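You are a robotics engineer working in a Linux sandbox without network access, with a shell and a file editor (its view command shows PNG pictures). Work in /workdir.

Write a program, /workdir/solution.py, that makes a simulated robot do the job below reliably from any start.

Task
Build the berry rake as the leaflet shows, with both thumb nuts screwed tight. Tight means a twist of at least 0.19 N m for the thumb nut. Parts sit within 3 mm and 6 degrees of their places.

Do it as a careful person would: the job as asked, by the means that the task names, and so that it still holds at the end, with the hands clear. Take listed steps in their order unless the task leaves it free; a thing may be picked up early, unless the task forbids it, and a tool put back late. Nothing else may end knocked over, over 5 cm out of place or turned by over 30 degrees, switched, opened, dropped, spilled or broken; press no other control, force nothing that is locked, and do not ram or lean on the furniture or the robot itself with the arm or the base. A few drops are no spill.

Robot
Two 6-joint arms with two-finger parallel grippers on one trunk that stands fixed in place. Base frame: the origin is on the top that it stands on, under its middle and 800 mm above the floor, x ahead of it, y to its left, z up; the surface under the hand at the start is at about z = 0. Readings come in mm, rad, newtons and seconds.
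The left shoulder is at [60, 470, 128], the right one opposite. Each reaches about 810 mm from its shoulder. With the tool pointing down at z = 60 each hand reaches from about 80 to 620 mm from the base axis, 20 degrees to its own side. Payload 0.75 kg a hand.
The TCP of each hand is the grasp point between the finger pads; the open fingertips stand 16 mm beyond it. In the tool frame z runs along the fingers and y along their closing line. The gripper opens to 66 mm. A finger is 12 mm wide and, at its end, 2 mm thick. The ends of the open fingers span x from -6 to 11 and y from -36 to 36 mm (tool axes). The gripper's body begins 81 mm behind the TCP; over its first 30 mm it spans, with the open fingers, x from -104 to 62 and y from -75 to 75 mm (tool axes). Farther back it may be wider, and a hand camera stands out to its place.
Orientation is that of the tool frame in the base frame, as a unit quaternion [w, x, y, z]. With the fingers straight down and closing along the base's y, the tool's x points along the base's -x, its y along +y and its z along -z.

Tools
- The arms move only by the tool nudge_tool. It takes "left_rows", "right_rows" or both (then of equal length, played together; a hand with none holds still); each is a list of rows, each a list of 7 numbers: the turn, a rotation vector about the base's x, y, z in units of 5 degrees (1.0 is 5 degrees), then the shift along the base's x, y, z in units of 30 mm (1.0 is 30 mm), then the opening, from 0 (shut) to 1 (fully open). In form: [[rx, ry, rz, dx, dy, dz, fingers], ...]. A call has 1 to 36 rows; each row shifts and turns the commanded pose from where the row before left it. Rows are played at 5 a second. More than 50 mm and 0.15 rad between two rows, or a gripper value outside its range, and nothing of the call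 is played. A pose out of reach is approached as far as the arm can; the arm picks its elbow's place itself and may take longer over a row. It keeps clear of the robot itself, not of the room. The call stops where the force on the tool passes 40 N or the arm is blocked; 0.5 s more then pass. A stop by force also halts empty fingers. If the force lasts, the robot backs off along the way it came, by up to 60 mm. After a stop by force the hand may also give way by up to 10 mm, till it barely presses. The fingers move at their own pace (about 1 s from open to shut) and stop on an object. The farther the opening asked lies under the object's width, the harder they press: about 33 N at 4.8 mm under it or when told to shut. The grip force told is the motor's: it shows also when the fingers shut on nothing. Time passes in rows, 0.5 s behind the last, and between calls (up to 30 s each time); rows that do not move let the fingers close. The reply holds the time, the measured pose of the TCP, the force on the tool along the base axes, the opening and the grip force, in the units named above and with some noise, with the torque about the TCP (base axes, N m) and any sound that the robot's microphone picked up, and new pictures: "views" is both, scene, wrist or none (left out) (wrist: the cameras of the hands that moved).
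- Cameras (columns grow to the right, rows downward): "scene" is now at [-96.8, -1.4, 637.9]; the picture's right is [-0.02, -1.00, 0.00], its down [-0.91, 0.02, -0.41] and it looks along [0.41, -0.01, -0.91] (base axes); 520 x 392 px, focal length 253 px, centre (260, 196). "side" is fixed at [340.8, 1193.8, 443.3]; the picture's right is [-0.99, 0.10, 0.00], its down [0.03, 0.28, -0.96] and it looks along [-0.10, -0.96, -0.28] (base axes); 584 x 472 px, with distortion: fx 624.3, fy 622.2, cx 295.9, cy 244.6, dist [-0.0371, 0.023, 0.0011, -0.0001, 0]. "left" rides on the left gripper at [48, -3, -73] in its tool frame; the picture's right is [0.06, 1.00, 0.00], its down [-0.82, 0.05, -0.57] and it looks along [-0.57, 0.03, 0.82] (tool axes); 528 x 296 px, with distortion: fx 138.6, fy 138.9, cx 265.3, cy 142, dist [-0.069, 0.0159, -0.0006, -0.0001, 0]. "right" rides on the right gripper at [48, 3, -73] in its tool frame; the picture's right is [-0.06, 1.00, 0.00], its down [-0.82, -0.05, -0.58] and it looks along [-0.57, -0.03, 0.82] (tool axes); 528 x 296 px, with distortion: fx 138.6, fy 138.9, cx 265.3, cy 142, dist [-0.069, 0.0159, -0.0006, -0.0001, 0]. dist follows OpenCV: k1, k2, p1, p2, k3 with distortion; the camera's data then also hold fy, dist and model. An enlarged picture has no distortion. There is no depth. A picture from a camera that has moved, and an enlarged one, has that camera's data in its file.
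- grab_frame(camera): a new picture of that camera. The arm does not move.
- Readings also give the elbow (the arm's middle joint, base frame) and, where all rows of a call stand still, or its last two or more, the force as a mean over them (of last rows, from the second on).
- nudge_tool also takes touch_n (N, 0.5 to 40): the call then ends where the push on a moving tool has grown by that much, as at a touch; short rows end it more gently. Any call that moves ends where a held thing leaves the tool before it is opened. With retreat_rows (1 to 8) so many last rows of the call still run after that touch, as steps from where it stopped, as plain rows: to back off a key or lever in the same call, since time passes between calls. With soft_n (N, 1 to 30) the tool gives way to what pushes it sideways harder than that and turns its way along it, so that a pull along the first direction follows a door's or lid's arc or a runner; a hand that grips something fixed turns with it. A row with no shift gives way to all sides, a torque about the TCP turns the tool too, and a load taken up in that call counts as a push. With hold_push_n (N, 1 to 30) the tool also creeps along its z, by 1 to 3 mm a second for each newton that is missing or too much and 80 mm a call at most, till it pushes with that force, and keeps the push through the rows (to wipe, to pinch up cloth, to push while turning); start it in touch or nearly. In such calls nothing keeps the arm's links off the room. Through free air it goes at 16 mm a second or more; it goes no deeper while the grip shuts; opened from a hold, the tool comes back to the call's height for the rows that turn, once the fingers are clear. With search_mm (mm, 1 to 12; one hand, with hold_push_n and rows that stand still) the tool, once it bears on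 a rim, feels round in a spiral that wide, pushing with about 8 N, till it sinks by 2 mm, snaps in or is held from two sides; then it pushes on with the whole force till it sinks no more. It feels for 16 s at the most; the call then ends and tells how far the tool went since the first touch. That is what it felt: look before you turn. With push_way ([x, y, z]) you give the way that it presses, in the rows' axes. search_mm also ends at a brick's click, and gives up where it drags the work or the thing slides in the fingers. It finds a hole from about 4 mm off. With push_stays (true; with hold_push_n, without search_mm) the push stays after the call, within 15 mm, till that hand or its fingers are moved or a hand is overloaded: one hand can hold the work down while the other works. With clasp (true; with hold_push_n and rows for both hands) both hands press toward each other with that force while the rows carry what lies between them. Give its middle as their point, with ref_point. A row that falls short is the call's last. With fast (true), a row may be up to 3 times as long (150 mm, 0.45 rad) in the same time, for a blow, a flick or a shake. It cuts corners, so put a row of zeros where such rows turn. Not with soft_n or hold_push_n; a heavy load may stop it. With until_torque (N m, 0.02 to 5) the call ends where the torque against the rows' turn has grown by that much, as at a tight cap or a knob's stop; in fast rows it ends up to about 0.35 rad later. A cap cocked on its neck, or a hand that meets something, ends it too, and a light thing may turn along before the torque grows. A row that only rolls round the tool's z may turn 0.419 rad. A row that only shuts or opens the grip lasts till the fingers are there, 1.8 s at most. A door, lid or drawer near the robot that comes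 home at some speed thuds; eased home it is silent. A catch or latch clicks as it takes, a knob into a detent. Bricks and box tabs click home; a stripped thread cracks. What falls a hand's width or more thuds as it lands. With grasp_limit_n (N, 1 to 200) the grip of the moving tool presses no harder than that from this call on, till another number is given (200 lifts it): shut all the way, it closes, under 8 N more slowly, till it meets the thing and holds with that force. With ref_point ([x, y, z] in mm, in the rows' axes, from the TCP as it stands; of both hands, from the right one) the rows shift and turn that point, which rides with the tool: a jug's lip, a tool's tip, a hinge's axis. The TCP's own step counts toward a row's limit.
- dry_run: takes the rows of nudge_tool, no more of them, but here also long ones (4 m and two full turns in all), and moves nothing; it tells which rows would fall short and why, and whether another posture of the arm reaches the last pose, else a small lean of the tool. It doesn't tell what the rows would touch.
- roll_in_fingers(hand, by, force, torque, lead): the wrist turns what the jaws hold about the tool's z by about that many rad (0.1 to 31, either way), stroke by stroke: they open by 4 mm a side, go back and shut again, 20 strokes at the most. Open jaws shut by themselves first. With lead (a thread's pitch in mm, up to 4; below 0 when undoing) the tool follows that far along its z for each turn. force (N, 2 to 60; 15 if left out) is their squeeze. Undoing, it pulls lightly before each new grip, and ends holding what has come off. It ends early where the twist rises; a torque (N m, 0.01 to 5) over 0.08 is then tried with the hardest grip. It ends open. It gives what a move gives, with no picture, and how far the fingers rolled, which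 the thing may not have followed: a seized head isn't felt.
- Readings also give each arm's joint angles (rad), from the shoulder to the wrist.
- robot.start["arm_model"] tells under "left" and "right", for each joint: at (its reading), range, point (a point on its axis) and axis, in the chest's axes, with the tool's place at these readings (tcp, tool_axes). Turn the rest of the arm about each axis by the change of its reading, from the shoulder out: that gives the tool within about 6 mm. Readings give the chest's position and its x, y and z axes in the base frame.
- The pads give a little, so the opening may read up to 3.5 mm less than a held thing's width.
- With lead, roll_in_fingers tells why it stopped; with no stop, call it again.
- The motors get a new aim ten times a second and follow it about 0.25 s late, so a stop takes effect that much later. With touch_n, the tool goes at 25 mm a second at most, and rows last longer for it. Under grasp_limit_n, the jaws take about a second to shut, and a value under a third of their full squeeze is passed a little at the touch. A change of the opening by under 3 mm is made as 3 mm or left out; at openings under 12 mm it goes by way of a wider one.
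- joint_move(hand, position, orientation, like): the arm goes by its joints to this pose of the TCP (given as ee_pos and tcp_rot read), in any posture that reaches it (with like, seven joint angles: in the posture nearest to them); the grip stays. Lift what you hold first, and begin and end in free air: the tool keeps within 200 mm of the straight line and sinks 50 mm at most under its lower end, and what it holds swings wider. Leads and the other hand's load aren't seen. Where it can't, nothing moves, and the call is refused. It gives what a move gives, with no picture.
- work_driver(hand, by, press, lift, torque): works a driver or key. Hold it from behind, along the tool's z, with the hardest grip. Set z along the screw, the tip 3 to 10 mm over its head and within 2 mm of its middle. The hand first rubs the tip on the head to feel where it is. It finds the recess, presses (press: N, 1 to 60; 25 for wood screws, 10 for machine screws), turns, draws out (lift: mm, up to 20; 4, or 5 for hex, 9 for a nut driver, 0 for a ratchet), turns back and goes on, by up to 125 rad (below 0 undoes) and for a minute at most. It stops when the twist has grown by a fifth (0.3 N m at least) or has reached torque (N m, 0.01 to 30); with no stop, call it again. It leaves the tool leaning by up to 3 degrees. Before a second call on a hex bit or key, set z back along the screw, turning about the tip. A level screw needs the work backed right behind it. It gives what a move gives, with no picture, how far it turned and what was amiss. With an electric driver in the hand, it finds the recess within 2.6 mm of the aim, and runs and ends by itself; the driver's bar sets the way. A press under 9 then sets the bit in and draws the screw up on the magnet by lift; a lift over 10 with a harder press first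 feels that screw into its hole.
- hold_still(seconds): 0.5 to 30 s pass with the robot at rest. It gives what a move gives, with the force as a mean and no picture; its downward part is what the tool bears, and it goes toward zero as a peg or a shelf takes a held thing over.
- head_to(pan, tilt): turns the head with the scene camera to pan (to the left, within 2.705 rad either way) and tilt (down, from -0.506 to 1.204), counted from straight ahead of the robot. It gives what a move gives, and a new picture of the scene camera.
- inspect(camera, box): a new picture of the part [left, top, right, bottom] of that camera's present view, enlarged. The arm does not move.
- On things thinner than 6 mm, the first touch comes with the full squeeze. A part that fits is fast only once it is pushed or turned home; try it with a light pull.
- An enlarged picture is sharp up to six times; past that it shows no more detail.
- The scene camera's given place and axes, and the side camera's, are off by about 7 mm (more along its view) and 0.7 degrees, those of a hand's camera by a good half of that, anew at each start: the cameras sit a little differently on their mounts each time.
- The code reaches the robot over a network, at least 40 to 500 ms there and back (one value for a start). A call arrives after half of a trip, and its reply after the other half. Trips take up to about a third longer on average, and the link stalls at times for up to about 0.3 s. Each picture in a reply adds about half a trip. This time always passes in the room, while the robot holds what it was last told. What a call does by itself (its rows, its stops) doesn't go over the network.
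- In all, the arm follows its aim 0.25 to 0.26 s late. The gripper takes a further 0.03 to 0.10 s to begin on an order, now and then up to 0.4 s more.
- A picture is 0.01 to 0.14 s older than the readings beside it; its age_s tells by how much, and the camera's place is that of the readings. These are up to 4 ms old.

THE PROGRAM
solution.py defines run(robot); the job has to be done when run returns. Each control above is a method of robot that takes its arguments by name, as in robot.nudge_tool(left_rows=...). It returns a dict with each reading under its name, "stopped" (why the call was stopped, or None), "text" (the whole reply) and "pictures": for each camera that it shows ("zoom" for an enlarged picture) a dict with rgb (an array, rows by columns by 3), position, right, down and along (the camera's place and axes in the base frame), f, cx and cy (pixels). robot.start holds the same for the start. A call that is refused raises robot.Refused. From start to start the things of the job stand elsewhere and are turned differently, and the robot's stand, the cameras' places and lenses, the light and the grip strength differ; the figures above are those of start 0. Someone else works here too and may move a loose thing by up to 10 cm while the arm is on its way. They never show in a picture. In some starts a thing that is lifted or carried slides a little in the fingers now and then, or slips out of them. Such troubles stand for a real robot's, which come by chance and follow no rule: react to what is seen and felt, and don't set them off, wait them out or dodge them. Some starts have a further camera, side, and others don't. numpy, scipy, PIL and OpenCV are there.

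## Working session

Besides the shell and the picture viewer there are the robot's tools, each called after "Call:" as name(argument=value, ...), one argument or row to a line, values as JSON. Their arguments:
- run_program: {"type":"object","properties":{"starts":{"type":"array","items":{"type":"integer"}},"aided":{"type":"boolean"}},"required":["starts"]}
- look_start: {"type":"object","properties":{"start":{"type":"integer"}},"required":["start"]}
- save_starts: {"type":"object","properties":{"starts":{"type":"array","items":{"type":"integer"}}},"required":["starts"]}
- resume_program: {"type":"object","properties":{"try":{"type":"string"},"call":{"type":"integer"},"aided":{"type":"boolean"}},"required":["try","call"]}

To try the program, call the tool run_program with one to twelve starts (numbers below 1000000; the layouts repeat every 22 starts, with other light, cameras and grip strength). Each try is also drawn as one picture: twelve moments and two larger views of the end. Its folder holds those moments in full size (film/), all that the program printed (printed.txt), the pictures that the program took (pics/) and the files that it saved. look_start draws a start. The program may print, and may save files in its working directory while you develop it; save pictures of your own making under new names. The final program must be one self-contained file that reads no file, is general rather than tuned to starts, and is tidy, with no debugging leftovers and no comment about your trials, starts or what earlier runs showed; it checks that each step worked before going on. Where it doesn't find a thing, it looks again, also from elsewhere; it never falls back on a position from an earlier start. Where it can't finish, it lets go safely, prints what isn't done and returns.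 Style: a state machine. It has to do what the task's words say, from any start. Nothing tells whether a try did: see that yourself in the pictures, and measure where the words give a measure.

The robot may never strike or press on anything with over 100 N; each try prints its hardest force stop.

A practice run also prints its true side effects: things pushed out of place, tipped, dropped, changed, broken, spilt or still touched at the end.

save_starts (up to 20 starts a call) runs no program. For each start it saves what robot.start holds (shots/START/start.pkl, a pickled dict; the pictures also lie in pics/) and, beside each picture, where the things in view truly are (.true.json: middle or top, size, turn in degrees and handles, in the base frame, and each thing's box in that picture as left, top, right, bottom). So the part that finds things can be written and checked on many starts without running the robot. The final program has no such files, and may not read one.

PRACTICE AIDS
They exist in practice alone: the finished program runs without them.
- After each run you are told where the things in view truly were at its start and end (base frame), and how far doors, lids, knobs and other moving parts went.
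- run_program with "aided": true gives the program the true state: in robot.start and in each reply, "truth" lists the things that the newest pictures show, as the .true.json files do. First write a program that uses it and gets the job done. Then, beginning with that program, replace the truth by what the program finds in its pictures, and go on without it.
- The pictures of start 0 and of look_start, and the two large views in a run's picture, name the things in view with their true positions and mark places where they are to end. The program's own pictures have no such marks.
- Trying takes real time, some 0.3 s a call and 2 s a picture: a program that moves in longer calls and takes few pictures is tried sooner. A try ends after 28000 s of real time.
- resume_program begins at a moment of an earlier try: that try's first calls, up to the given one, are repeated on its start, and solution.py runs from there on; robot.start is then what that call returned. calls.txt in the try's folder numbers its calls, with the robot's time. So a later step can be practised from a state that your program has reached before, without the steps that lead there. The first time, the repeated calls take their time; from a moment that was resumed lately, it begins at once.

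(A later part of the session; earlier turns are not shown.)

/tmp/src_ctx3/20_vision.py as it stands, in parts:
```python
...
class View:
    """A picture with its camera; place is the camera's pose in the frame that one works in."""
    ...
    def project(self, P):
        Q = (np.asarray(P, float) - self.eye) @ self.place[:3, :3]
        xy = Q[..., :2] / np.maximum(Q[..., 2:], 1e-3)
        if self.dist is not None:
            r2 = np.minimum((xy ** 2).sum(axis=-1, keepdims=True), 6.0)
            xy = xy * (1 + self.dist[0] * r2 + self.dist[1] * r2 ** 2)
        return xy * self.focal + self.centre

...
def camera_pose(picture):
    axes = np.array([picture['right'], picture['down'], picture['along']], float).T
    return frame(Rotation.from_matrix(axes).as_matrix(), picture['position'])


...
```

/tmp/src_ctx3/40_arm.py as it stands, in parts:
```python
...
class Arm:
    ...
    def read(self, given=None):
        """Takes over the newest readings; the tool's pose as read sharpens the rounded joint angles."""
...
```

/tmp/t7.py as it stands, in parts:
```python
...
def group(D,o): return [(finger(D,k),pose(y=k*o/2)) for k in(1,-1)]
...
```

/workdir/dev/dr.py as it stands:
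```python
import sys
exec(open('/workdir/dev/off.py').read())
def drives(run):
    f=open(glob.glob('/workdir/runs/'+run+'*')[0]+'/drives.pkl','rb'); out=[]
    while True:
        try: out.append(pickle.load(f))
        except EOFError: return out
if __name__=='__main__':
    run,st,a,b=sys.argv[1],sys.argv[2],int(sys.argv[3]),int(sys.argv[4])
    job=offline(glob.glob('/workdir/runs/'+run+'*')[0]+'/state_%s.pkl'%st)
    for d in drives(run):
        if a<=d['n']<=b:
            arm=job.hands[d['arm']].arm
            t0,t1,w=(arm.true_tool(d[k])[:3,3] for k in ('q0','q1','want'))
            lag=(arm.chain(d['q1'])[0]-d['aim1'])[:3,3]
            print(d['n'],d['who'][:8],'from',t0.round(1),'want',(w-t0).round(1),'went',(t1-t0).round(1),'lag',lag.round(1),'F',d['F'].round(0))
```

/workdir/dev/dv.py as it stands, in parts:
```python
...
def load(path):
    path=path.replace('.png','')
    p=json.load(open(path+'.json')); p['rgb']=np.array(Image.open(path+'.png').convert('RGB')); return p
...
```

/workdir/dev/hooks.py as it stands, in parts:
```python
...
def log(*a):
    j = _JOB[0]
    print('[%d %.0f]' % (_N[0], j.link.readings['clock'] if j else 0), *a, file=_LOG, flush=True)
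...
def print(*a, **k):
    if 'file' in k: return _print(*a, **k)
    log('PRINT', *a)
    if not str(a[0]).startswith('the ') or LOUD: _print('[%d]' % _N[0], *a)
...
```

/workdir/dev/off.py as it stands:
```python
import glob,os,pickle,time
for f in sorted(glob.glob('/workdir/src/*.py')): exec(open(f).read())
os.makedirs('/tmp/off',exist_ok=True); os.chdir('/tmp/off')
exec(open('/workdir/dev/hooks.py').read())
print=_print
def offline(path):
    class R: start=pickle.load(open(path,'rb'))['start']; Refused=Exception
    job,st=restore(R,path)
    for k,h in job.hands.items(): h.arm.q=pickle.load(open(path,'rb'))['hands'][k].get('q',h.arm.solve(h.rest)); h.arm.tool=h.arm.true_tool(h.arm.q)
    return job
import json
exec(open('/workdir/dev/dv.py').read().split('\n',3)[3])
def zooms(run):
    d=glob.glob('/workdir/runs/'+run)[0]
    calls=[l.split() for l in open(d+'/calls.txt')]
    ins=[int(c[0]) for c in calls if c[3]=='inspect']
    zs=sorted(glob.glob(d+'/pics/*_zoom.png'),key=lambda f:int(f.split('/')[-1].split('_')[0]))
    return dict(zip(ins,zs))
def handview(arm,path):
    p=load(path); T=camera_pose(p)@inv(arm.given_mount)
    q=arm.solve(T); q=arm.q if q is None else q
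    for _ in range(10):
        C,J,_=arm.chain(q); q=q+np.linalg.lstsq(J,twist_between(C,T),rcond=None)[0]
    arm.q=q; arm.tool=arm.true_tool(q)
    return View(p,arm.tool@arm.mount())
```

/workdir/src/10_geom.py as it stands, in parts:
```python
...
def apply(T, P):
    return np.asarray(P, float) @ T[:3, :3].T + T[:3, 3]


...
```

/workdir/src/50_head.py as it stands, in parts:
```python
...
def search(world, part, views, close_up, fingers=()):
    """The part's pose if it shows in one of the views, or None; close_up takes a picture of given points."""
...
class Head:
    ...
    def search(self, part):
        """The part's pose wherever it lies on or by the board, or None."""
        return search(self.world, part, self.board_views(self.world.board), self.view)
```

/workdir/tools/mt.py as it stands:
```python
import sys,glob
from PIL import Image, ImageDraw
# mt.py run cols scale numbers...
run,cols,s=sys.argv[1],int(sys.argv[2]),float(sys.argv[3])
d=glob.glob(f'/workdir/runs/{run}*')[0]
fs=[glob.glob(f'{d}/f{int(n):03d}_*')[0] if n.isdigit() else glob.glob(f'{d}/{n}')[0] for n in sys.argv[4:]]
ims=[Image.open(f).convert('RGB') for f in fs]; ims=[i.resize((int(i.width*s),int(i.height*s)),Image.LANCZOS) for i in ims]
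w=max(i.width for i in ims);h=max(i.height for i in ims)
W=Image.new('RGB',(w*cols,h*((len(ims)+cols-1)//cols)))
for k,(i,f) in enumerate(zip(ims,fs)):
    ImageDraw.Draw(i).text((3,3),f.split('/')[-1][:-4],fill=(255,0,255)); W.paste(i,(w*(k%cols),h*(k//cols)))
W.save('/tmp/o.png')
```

```bash
cd /workdir && python3 dev/dr.py 024_start56 170 206 245 | cut -c1-125 | sed 's/  */ /g'; python3 dev/dr.py 024_start56 170 274 286 | cut -c1-125 | sed 's/  */ /g'
```

```text
206 settle from [ 297.7 -183.5 95.4] want [0.6 0.8 1.4] went [1.7 0.5 2.6] lag [-1.3 -2.2 -2.6] F [ 2. 4. -2.]
207 settle from [ 299.4 -183.1 98. ] want [-0.5 0.2 -1.4] went [-1.4 0.2 -0.8] lag [-1.1 -1.5 4.3] F [0. 1. 2.]
208 move from [ 298. -182.9 97.2] want [-0. 0. -3.] went [-1.2 -1.5 -4.8] lag [-0.3 -0.6 5.2] F [1. 2. 5.]
209 move from [ 296.8 -184.4 92.4] want [ 1.2 1.5 -1.9] went [ 0.3 0.4 -0.2] lag [-1.1 -1.6 7. ] F [-2. -2. 9.]
210 move from [ 297.1 -184. 92.2] want [ 0.8 1.1 -1.8] went [ 1.4 0.7 -0.5] lag [-0.5 -2. 8.2] F [-1. -3. 12.]
212 move from [ 298.1 -183.5 87.8] want [-2. 0.7 2.9] went [-1.2 -0.4 2.6] lag [-0.5 -5.9 -6.4] F [ 2. -0. -5.]
213 move from [ 296.9 -183.9 90.4] want [-3.3 1.1 0.4] went [-3.3 2.4 1.9] lag [ 1.1 -2.8 -1.9] F [ 6. 6. -1.]
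214 move from [ 293.6 -181.5 92.3] want [ 1.1 -1.3 -1.8] went [-1.5 -1. -0.7] lag [-4.9 -2. 2.2] F [-5. -4. 0.]
215 move from [ 292.1 -182.4 91.6] want [ 3.8 -0.3 -1.3] went [ 2.8 0.4 -0.2] lag [-5.8 -1.2 3.3] F [-5. -4. 3.]
216 move from [ 294.9 -182. 91.4] want [ 3.1 -0.8 -1.9] went [ 2.1 -0.1 -0.3] lag [-6.8 -0.5 4.9] F [-7. -4. 6.]
217 move from [ 297. -182.1 91.1] want [-0. 0. -3.] went [ 0.3 0.1 -0.2] lag [-4.9 1.5 10.5] F [-6. -2. 13.]
220 move from [ 297.3 -182. 91.4] want [-0. -0. 6.9] went [ 1.1 -2.3 3. ] lag [-5.2 -2.4 -3.1] F [-2. -1. -3.]
224 move from [ 298.5 -184.1 94.6] want [-1.4 0.6 1.9] went [0.7 0.5 0.1] lag [ 1. -2.5 -1.8] F [4. 5. 0.]
225 settle from [ 299.3 -183.6 94.7] want [-1.9 0.1 1.8] went [-1.9 -0.7 1.1] lag [ 1.3 -3.3 -3. ] F [ 5. 5. -2.]
226 settle from [ 297.4 -184.3 95.8] want [-0.7 0.6 0.8] went [-0.5 0.1 0.9] lag [ 0.4 -4.1 -3.6] F [ 3. 4. -2.]
227 settle from [ 296.9 -184.1 96.7] want [0.4 0.5 0. ] went [-0.2 2. -0. ] lag [-1.1 -2.9 -2.7] F [ 3. 4. -1.]
228 settle from [ 296.7 -182.2 96.7] want [ 0.5 -1.4 -0. ] went [ 0. -1.8 0. ] lag [-1.7 -2.3 -2.1] F [ 1. 1. -2.]
229 settle from [ 296.7 -184. 96.7] want [0.3 0.4 0. ] went [ 1.3 0.9 -0.1] lag [-1.4 -2.6 -1.9] F [ 2. 3. -1.]
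230 settle from [ 298. -183.1 96.6] want [-0.4 -0.5 -0. ] went [-0.1 -1.9 0.1] lag [-0.5 -3.2 -1.5] F [ 0. 0. -2.]
231 settle from [ 298. -185. 96.6] want [-0.9 1.4 -0. ] went [-1.2 1.4 0.1] lag [-1. -4.3 -1.2] F [ 1. 1. -1.]
232 move from [ 296.7 -183.6 96.8] want [-0. 0. -3.] went [ 0. 1. -1.9] lag [ 0.1 -2.1 3.9] F [2. 3. 2.]
233 move from [ 296.8 -182.5 94.9] want [-0. -1. -3.] went [ 0.8 -0.6 -2.7] lag [ 0.5 -1.3 4.2] F [1. 0. 3.]
234 move from [ 297.6 -183.1 92.3] want [-0.8 -0.4 -2.1] went [-1.2 -0.6 -2.6] lag [ 0.6 -1.7 3.7] F [-0. 0. 2.]
235 move from [ 296.4 -183.7 89.7] want [-1.8 0.2 0.8] went [-1.9 -0.9 -0.1] lag [ 1.2 -2.9 -3.1] F [ 4. 2. -1.]
236 move from [ 294.5 -184.6 89.6] want [-2.4 1.1 0.9] went [-0.5 0.3 0.7] lag [ 2.9 -4.9 -3.3] F [ 6. 4. -2.]
237 move from [ 294. -184.4 90.3] want [-0.8 0.8 0. ] went [-2.1 1.1 1.3] lag [-2.1 -4. 1. ] F [-4. -5. -1.]
238 move from [ 291.9 -183.3 91.6] want [ 2.5 -0.3 -1.6] went [ 1.5 0.4 -0.2] lag [-3. -3.4 2.3] F [-3. -4. 1.]
239 move from [ 293.4 -182.9 91.4] want [ 3.1 -0.6 -2.2] went [ 2.1 -0.2 0.1] lag [-4. -2.9 4.6] F [-5. -6. 5.]
240 move from [ 295.5 -183.1 91.4] want [-0. -0. -3.] went [ 0.1 1. -0.6] lag [-2.2 -0.1 9.7] F [-1. -2. 12.]
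241 move from [ 295.6 -182.2 90.8] want [-0.1 -1. -3. ] went [ 0.2 0.4 -0.1] lag [-2.2 1.7 12.5] F [-2. 1. 18.]
244 move from [ 296. -182.3 90.8] want [-0. -0. 7.1] went [-1.4 -2.8 1.4] lag [-4.9 -3.2 -5.5] F [-1. -1. -4.]
274 settle from [ 293.9 -183.3 96.2] want [ 1.3 -1.1 -0.5] went [ 0. -1. -0.2] lag [-2.9 0.3 3.2] F [-0. 2. 0.]
275 move from [ 293.9 -184.2 96. ] want [-0. 0. -3.] went [ 0.3 0.3 -1.5] lag [-2.1 1.1 5.6] F [0. 2. 3.]
276 move from [ 294.2 -184. 94.5] want [-0.3 -0.3 -3. ] went [-0.7 -0.7 -3.6] lag [-2.5 0.7 4.9] F [0. 1. 3.]
277 move from [ 293.5 -184.6 90.9] want [ 0.4 0.4 -1.3] went [ 0.4 0.1 -1.2] lag [-4.2 -1.4 2.3] F [-5. -4. -1.]
278 move from [ 293.9 -184.5 89.7] want [-1.8 -0.2 0.2] went [-0.1 0.1 -0.5] lag [ 1.1 -1.8 -1.5] F [ 5. 5. -0.]
279 move from [ 293.8 -184.4 89.1] want [-4.2 -0.3 0.7] went [-3.2 -1. 0.7] lag [ 2.1 -2.5 -1.5] F [5. 5. 0.]
280 move from [ 290.6 -185.5 89.8] want [ 0.1 0.7 -0.2] went [-0.6 0.7 0.5] lag [-2.2 -1.9 2.2] F [-4. -5. 0.]
281 move from [ 290. -184.7 90.3] want [ 1.8 -0. -1. ] went [ 2. -0.1 -0.7] lag [-2. -2. 2.5] F [-4. -4. 1.]
282 move from [ 292.1 -184.8 89.6] want [ 1.9 0.1 -1.2] went [ 2.3 -0.2 -0.8] lag [-1.6 -2.3 2.8] F [-5. -4. 1.]
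283 move from [ 294.4 -185. 88.8] want [-0. -0. -3.] went [ 0.3 0.1 -2.7] lag [ 0.4 -0.4 5.8] F [1. 0. 3.]
284 move from [ 294.7 -184.9 86.1] want [-0.3 -0.1 -3. ] went [-0.5 -0.6 -2.9] lag [ 0.2 -0.8 5.9] F [ 1. -1. 3.]
```

```bash
cd /workdir && cat src/10_geom.py
```

```text
from collections import namedtuple
from dataclasses import dataclass
from enum import Enum, auto
from itertools import islice

import numpy as np
import cv2
from scipy.spatial import ConvexHull
from scipy.spatial.transform import Rotation


# ---------------------------------------------------------------- poses (4 x 4, mm)

def pose(x=0.0, y=0.0, z=0.0, rx=0.0, ry=0.0, rz=0.0):
    """A pose from a place and turns in degrees about x, then y, then z."""
    T = np.eye(4)
    T[:3, :3] = Rotation.from_euler('xyz', [rx, ry, rz], degrees=True).as_matrix()
    T[:3, 3] = x, y, z
    return T


def frame(R, p):
    T = np.eye(4)
    T[:3, :3], T[:3, 3] = R, p
    return T


def inv(T):
    return frame(T[:3, :3].T, -T[:3, :3].T @ T[:3, 3])


def apply(T, P):
    return np.asarray(P, float) @ T[:3, :3].T + T[:3, 3]


def unit(v):
    v = np.asarray(v, float)
    return v / np.maximum(np.linalg.norm(v, axis=-1, keepdims=True), 1e-12)


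def turn_matrix(vector):
    return cv2.Rodrigues(np.asarray(vector, float))[0]


def turn_vector(R):
    return Rotation.from_matrix(R[:3, :3]).as_rotvec()


def twisted(T, twist, pivot):
    """T turned by twist[:3] (rad) about pivot and then shifted by twist[3:]."""
    R = turn_matrix(twist[:3])
    return frame(R @ T[:3, :3], R @ (T[:3, 3] - pivot) + pivot + twist[3:])


def twist_between(A, B, pivot=None):
    """The twist that takes A to B, about pivot (A's origin if left out)."""
    pivot = A[:3, 3] if pivot is None else pivot
    M = B @ inv(A)
    return np.r_[turn_vector(M), apply(M, pivot) - pivot]


def shifted(T, x=0.0, y=0.0, z=0.0):
    return pose(x, y, z) @ T


def levelled(T, z):
    """T set upright at that height."""
    return pose(T[0, 3], T[1, 3], z, rz=yaw_of(T))


def yaw_of(T):
    return float(np.degrees(np.arctan2(T[1, 0], T[0, 0])))


def tilt_of(T):
    return float(np.degrees(np.arccos(np.clip(T[2, 2], -1, 1))))


def wrap(angle, period=360.0):
    return (angle + period / 2) % period - period / 2


# ---------------------------------------------------------------- shapes

class Solid:
    """A convex solid: its bounding planes and its edges, which count in a fit with that weight."""

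    def __init__(self, points, weight=1.0):
        self.points, self.weight = np.asarray(points, float), weight
        hull = ConvexHull(self.points)
        faces = hull.equations
        self.planes = faces[np.unique(faces.round(4) + 0.0, axis=0, return_index=True)[1]]
        self.edges = []
        for i, (corners, others) in enumerate(zip(hull.simplices, hull.neighbors)):
            for k, j in enumerate(others):
                if j > i and faces[i, :3] @ faces[j, :3] < 0.9999:
                    a, b = self.points[np.delete(corners, k)]
                    self.edges.append((a, b, faces[i, :3], faces[j, :3]))

    def holds(self, P, margin=0.0):
        return (P @ self.planes[:, :3].T + self.planes[:, 3] < margin).all(axis=1)


def box(xs, ys, zs, weight=1.0):
    return Solid([(x, y, z) for x in xs for y in ys for z in zs], weight)


def slab(outline, ys, weight=1.0):
    """An outline in x and z, drawn out along y."""
    return Solid([(x, y, z) for x, z in outline for y in ys], weight)


def lathe(profile, place=None, sides=24, weight=1.0):
    """A turned solid about the z of place, from (radius, height) pairs."""
    angles = np.arange(sides) * 2 * np.pi / sides
    points = [(r * np.cos(a), r * np.sin(a), z) for r, z in profile for a in angles]
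    return Solid(points if place is None else apply(place, points), weight)


def rod(a, b, radius, sides=8, weight=1.0):
    a, b = np.asarray(a, float), np.asarray(b, float)
    turn = Rotation.align_vectors([b - a], [[0, 0, 1]])[0].as_matrix()
    return lathe([(radius, 0), (radius, np.linalg.norm(b - a))], frame(turn, a), sides, weight)


class Shape:
    """Convex solids and the rims of bores, with sample points along all their edges."""
    STEP = 2.5

    def __init__(self, solids, bores=(), rough=None):
        self.solids = list(solids)
        self.rough = rough or self.solids
        rows = [self._edge_rows(s) for s in self.solids if s.weight]
        rows += [self._rim_rows(*bore) for bore in bores]
        self.rows = np.vstack(rows) if rows else np.zeros((0, 14))
        corners = np.vstack([s.points for s in self.solids])
        self.low, self.high = corners.min(axis=0), corners.max(axis=0)
        self.middle = (self.low + self.high) / 2
        self.corners = np.array([(x, y, z) for x in (0, 1) for y in (0, 1) for z in (0, 1)]) * (self.high - self.low) + self.low
        cloud = np.vstack([corners, self.rows[:, :3]])
        self.cloud = cloud[np.unique(np.round(cloud / 7), axis=0, return_index=True)[1]]

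    def _edge_rows(self, solid):
        """Per sample: point, tangent, both face normals, weighted length, and whether only an outline shows it."""
        rows = []
        for a, b, n1, n2 in solid.edges:
            length = np.linalg.norm(b - a)
            count = max(1, int(round(length / self.STEP)))
            rest = np.r_[(b - a) / length, n1, n2, solid.weight * length / count, n1 @ n2 > 0.85]
            points = a + np.outer((np.arange(count) + 0.5) / count, b - a)
            rows.append(np.c_[points, np.tile(rest, (count, 1))])
        rows = np.vstack(rows)
        P, n1, n2 = rows[:, :3], rows[:, 6:9], rows[:, 9:12]
        out, across = unit(n1 + n2), unit(n1 - n2)
        covered = np.zeros((3, len(rows)), bool)
        for other in self.solids:
            if other is not solid:
                for k, way in enumerate((out, across, -across)):
                    covered[k] |= other.holds(P + 0.2 * way)
        free = ~covered.any(axis=0)
        crease = covered[0] & (covered[1] ^ covered[2])
        return rows[free | crease]

    @staticmethod
    def _rim_rows(centre, radius, up):
        angles = np.arange(20) * 2 * np.pi / 20
        ring = np.c_[np.cos(angles), np.sin(angles), 0 * angles]
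        normal = np.tile([0.0, 0.0, up], (20, 1))
        return np.c_[centre + radius * ring, np.cross(normal, ring), normal, normal,
                     np.full(20, 2 * radius * 2 * np.pi / 20), np.zeros(20)]

    def distance(self, P, far=40.0):
        """About how far the nearest of the points lies from the shape; below zero inside it."""
        P = P[((P > self.low - far) & (P < self.high + far)).all(axis=1)]
        if not len(P):
            return far
        return min(far, *((P @ s.planes[:, :3].T + s.planes[:, 3]).max(axis=1).min() for s in self.rough))

    def hides(self, P, eye):
        """Which of the points this shape hides from the eye, all in the shape's frame."""
        hidden = np.zeros(len(P), bool)
        near = np.flatnonzero(_pierces(np.r_[np.c_[np.eye(3), -self.high], np.c_[-np.eye(3), self.low]], P, eye, 0.0))
        for solid in self.solids:
            if len(near):
                hit = _pierces(solid.planes, P[near], eye, 0.12)
                hidden[near[hit]] = True
                near = near[~hit]
        return hidden


def _pierces(planes, P, eye, shrink):
    start = P @ planes[:, :3].T + (planes[:, 3] + shrink)
    slope = (planes[:, :3] @ eye + planes[:, 3] + shrink) - start
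    slope[np.abs(slope) < 1e-9] = 1e-9
    t = -start / slope
    enter = np.maximum(np.where(slope < 0, t, 0).max(axis=1), 0)
    return enter < np.minimum(np.where(slope > 0, t, 1).min(axis=1), 1)
```

```bash
cd /workdir && cat > tools/matches.py <<'EOF'
import re,sys,glob,collections
import numpy as np
M=collections.defaultdict(list)
for f in sorted(sum((glob.glob('/workdir/runs/%s*/log.txt'%r) for r in sys.argv[1:]),[])):
    part='';
    for l in open(f):
        m=re.search(r'== PICK (.*?) (right|left)',l)
        if m: part=m.group(1).split()[-1]
        m=re.search(r'fit f(\d+)_(\w+).jpg match (\S+)',l)
        if m: M[m.group(2),part if m.group(2) in('sight_held','sight_part','check_seated','sight_rake') else ''].append((float(m.group(3)),f.split('/')[-2][9:]+':'+m.group(1)))
for k,v in sorted(M.items()):
    v.sort(); print(k[0],k[1],len(v),'med %.2f'%v[len(v)//2][0],'p10 %.2f'%v[len(v)//10][0],' '.join('%.2f@%s'%x for x in v[:3]))
EOF
python3 tools/matches.py 024; python3 tools/mt.py 024_start44 2 0.7 211 213
```

```text
calibrate  156 med 0.62 p10 0.55 0.50@44:008 0.50@49:008 0.51@56:012
check_seated comb 12 med 0.68 p10 0.60 0.54@44:050 0.60@50:033 0.61@46:033
check_seated gate 12 med 0.69 p10 0.65 0.53@57:105 0.65@51:081 0.65@61:071
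check_seated handle 11 med 0.63 p10 0.58 0.57@46:108 0.58@61:093 0.61@49:092
check_seated nut 217 med 0.65 p10 0.57 0.51@45:110 0.52@44:225 0.52@46:132
check_seated side 28 med 0.68 p10 0.62 0.60@61:060 0.62@46:074 0.62@55:080
check_seated top 11 med 0.71 p10 0.66 0.64@61:081 0.66@46:095 0.66@49:082
confirm  224 med 0.77 p10 0.66 0.01@55:032 0.02@44:028 0.19@51:026
find_board  24 med 0.60 p10 0.50 0.47@47:001 0.50@53:001 0.50@56:001
find_rake  63 med 0.50 p10 0.43 0.15@55:174 0.29@47:196 0.42@50:095
sight_fingers  24 med 0.68 p10 0.62 0.54@44:013 0.62@44:006 0.62@46:013
sight_held comb 53 med 0.60 p10 0.51 0.42@44:043 0.47@44:040 0.47@44:041
sight_held gate 49 med 0.73 p10 0.66 0.55@49:064 0.60@46:078 0.64@47:083
sight_held handle 68 med 0.64 p10 0.58 0.52@46:104 0.52@61:090 0.54@46:105
sight_held nut 157 med 0.60 p10 0.36 0.17@47:195 0.19@47:199 0.19@47:202
sight_held side 157 med 0.67 p10 0.60 0.45@57:086 0.55@44:087 0.56@47:064
sight_held top 49 med 0.70 p10 0.64 0.54@47:100 0.59@49:079 0.62@45:076
sight_part comb 25 med 0.65 p10 0.51 0.35@51:024 0.49@61:025 0.51@61:024
sight_part gate 24 med 0.68 p10 0.59 0.57@51:073 0.59@51:072 0.59@61:063
sight_part handle 22 med 0.69 p10 0.62 0.61@49:084 0.61@61:084 0.62@44:120
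sight_part nut 71 med 0.65 p10 0.52 0.05@44:025 0.17@55:029 0.47@45:102
sight_part side 56 med 0.74 p10 0.65 0.61@44:082 0.63@44:081 0.64@50:052
sight_part top 30 med 0.80 p10 0.75 0.73@61:073 0.75@49:074 0.75@49:075
sight_rake comb 39 med 0.58 p10 0.51 0.48@44:048 0.48@44:049 0.50@44:044
sight_rake gate 36 med 0.59 p10 0.54 0.50@61:068 0.52@46:084 0.53@51:080
sight_rake handle 27 med 0.60 p10 0.48 0.48@61:087 0.48@61:088 0.48@61:091
sight_rake nut 305 med 0.55 p10 0.46 0.17@55:172 0.20@55:173 0.40@44:208
sight_rake side 115 med 0.56 p10 0.48 0.47@44:088 0.47@44:089 0.47@44:095
sight_rake top 23 med 0.65 p10 0.58 0.57@46:094 0.58@49:081 0.58@56:098
```

View /tmp/o.png

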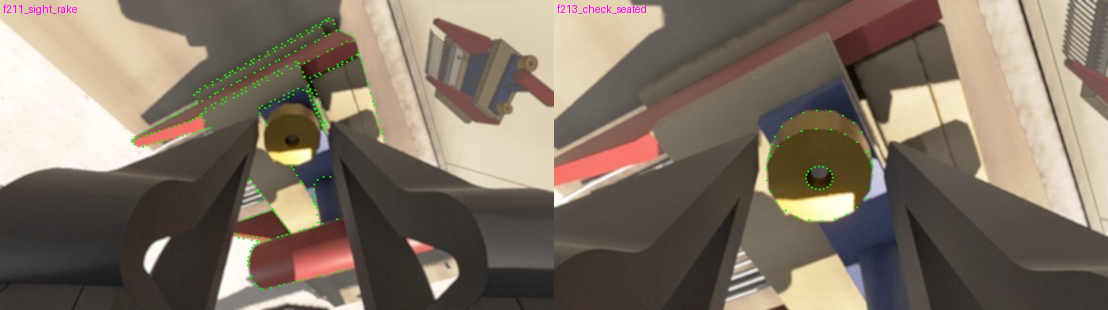

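```bash
cd /workdir && ls runs/024_start53/film | head -20; python3 - <<'EOF'
exec(open('/workdir/dev/off.py').read())
Z=zooms('024_start53'); ks=[k for k in Z if 818<=k<=824]; print(ks,[Z[k] for k in ks])
ims=[Image.open(Z[k]).convert('RGB') for k in ks[-2:]]
W=Image.new('RGB',(sum(i.width for i in ims),ims[0].height))
for k,i in enumerate(ims): W.paste(i,(k*i.width,0))
W.save('/tmp/o.png')
EOF
```

```text
00_0s.png
01_41s.png
02_85s.png
03_137s.png
04_214s.png
05_328s.png
06_457s.png
07_597s.png
08_740s.png
09_913s.png
10_1128s.png
11_1385s.png
[821, 822, 823] ['/workdir/runs/024_start53/pics/880_zoom.png', '/workdir/runs/024_start53/pics/881_zoom.png', '/workdir/runs/024_start53/pics/882_zoom.png']
```

View /tmp/o.png

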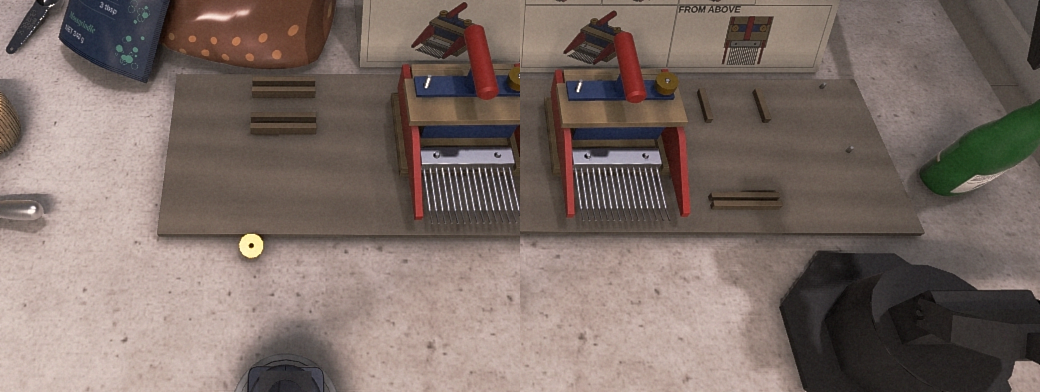

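```bash
cd /workdir && python3 - <<'EOF'
exec(open('/workdir/dev/off.py').read())
job=offline('/workdir/runs/024_start53/state_817.pkl'); w=job.world
Z=zooms('024_start53')
p=load(Z[822]); print(p['rgb'][240,245],p['rgb'][250,256],p['rgb'][225,200],p['rgb'][280,200])
p=load(Z[823]); v=View(p,camera_pose(p)@job.head.correction)
im=Image.fromarray(p['rgb']).crop((160,60,380,220)).resize((1100,800),Image.BICUBIC)
from PIL import ImageDraw
d=ImageDraw.Draw(im)
def mark(P,c):
    for u,vv in v.project(apply(w.board,P)): u,vv=(u+.5-160)*5,(vv+.5-60)*5; d.ellipse((u-2,vv-2,u+2,vv+2),fill=c)
mark([(x,y,z) for x in (41,89) for y in (-172-43,-172-37,-172+37,-172+43) for z in (13,23)],(0,255,0))
mark([(x,-300,z) for x in (-2,98) for z in (13,19)],(255,0,255))
im.point(lambda x:int(255*(x/255)**0.6)).save('/tmp/o.png')
EOF
```

```text
[253 239 176] [254 239 176] [116  99  89] [202 182 176]
```

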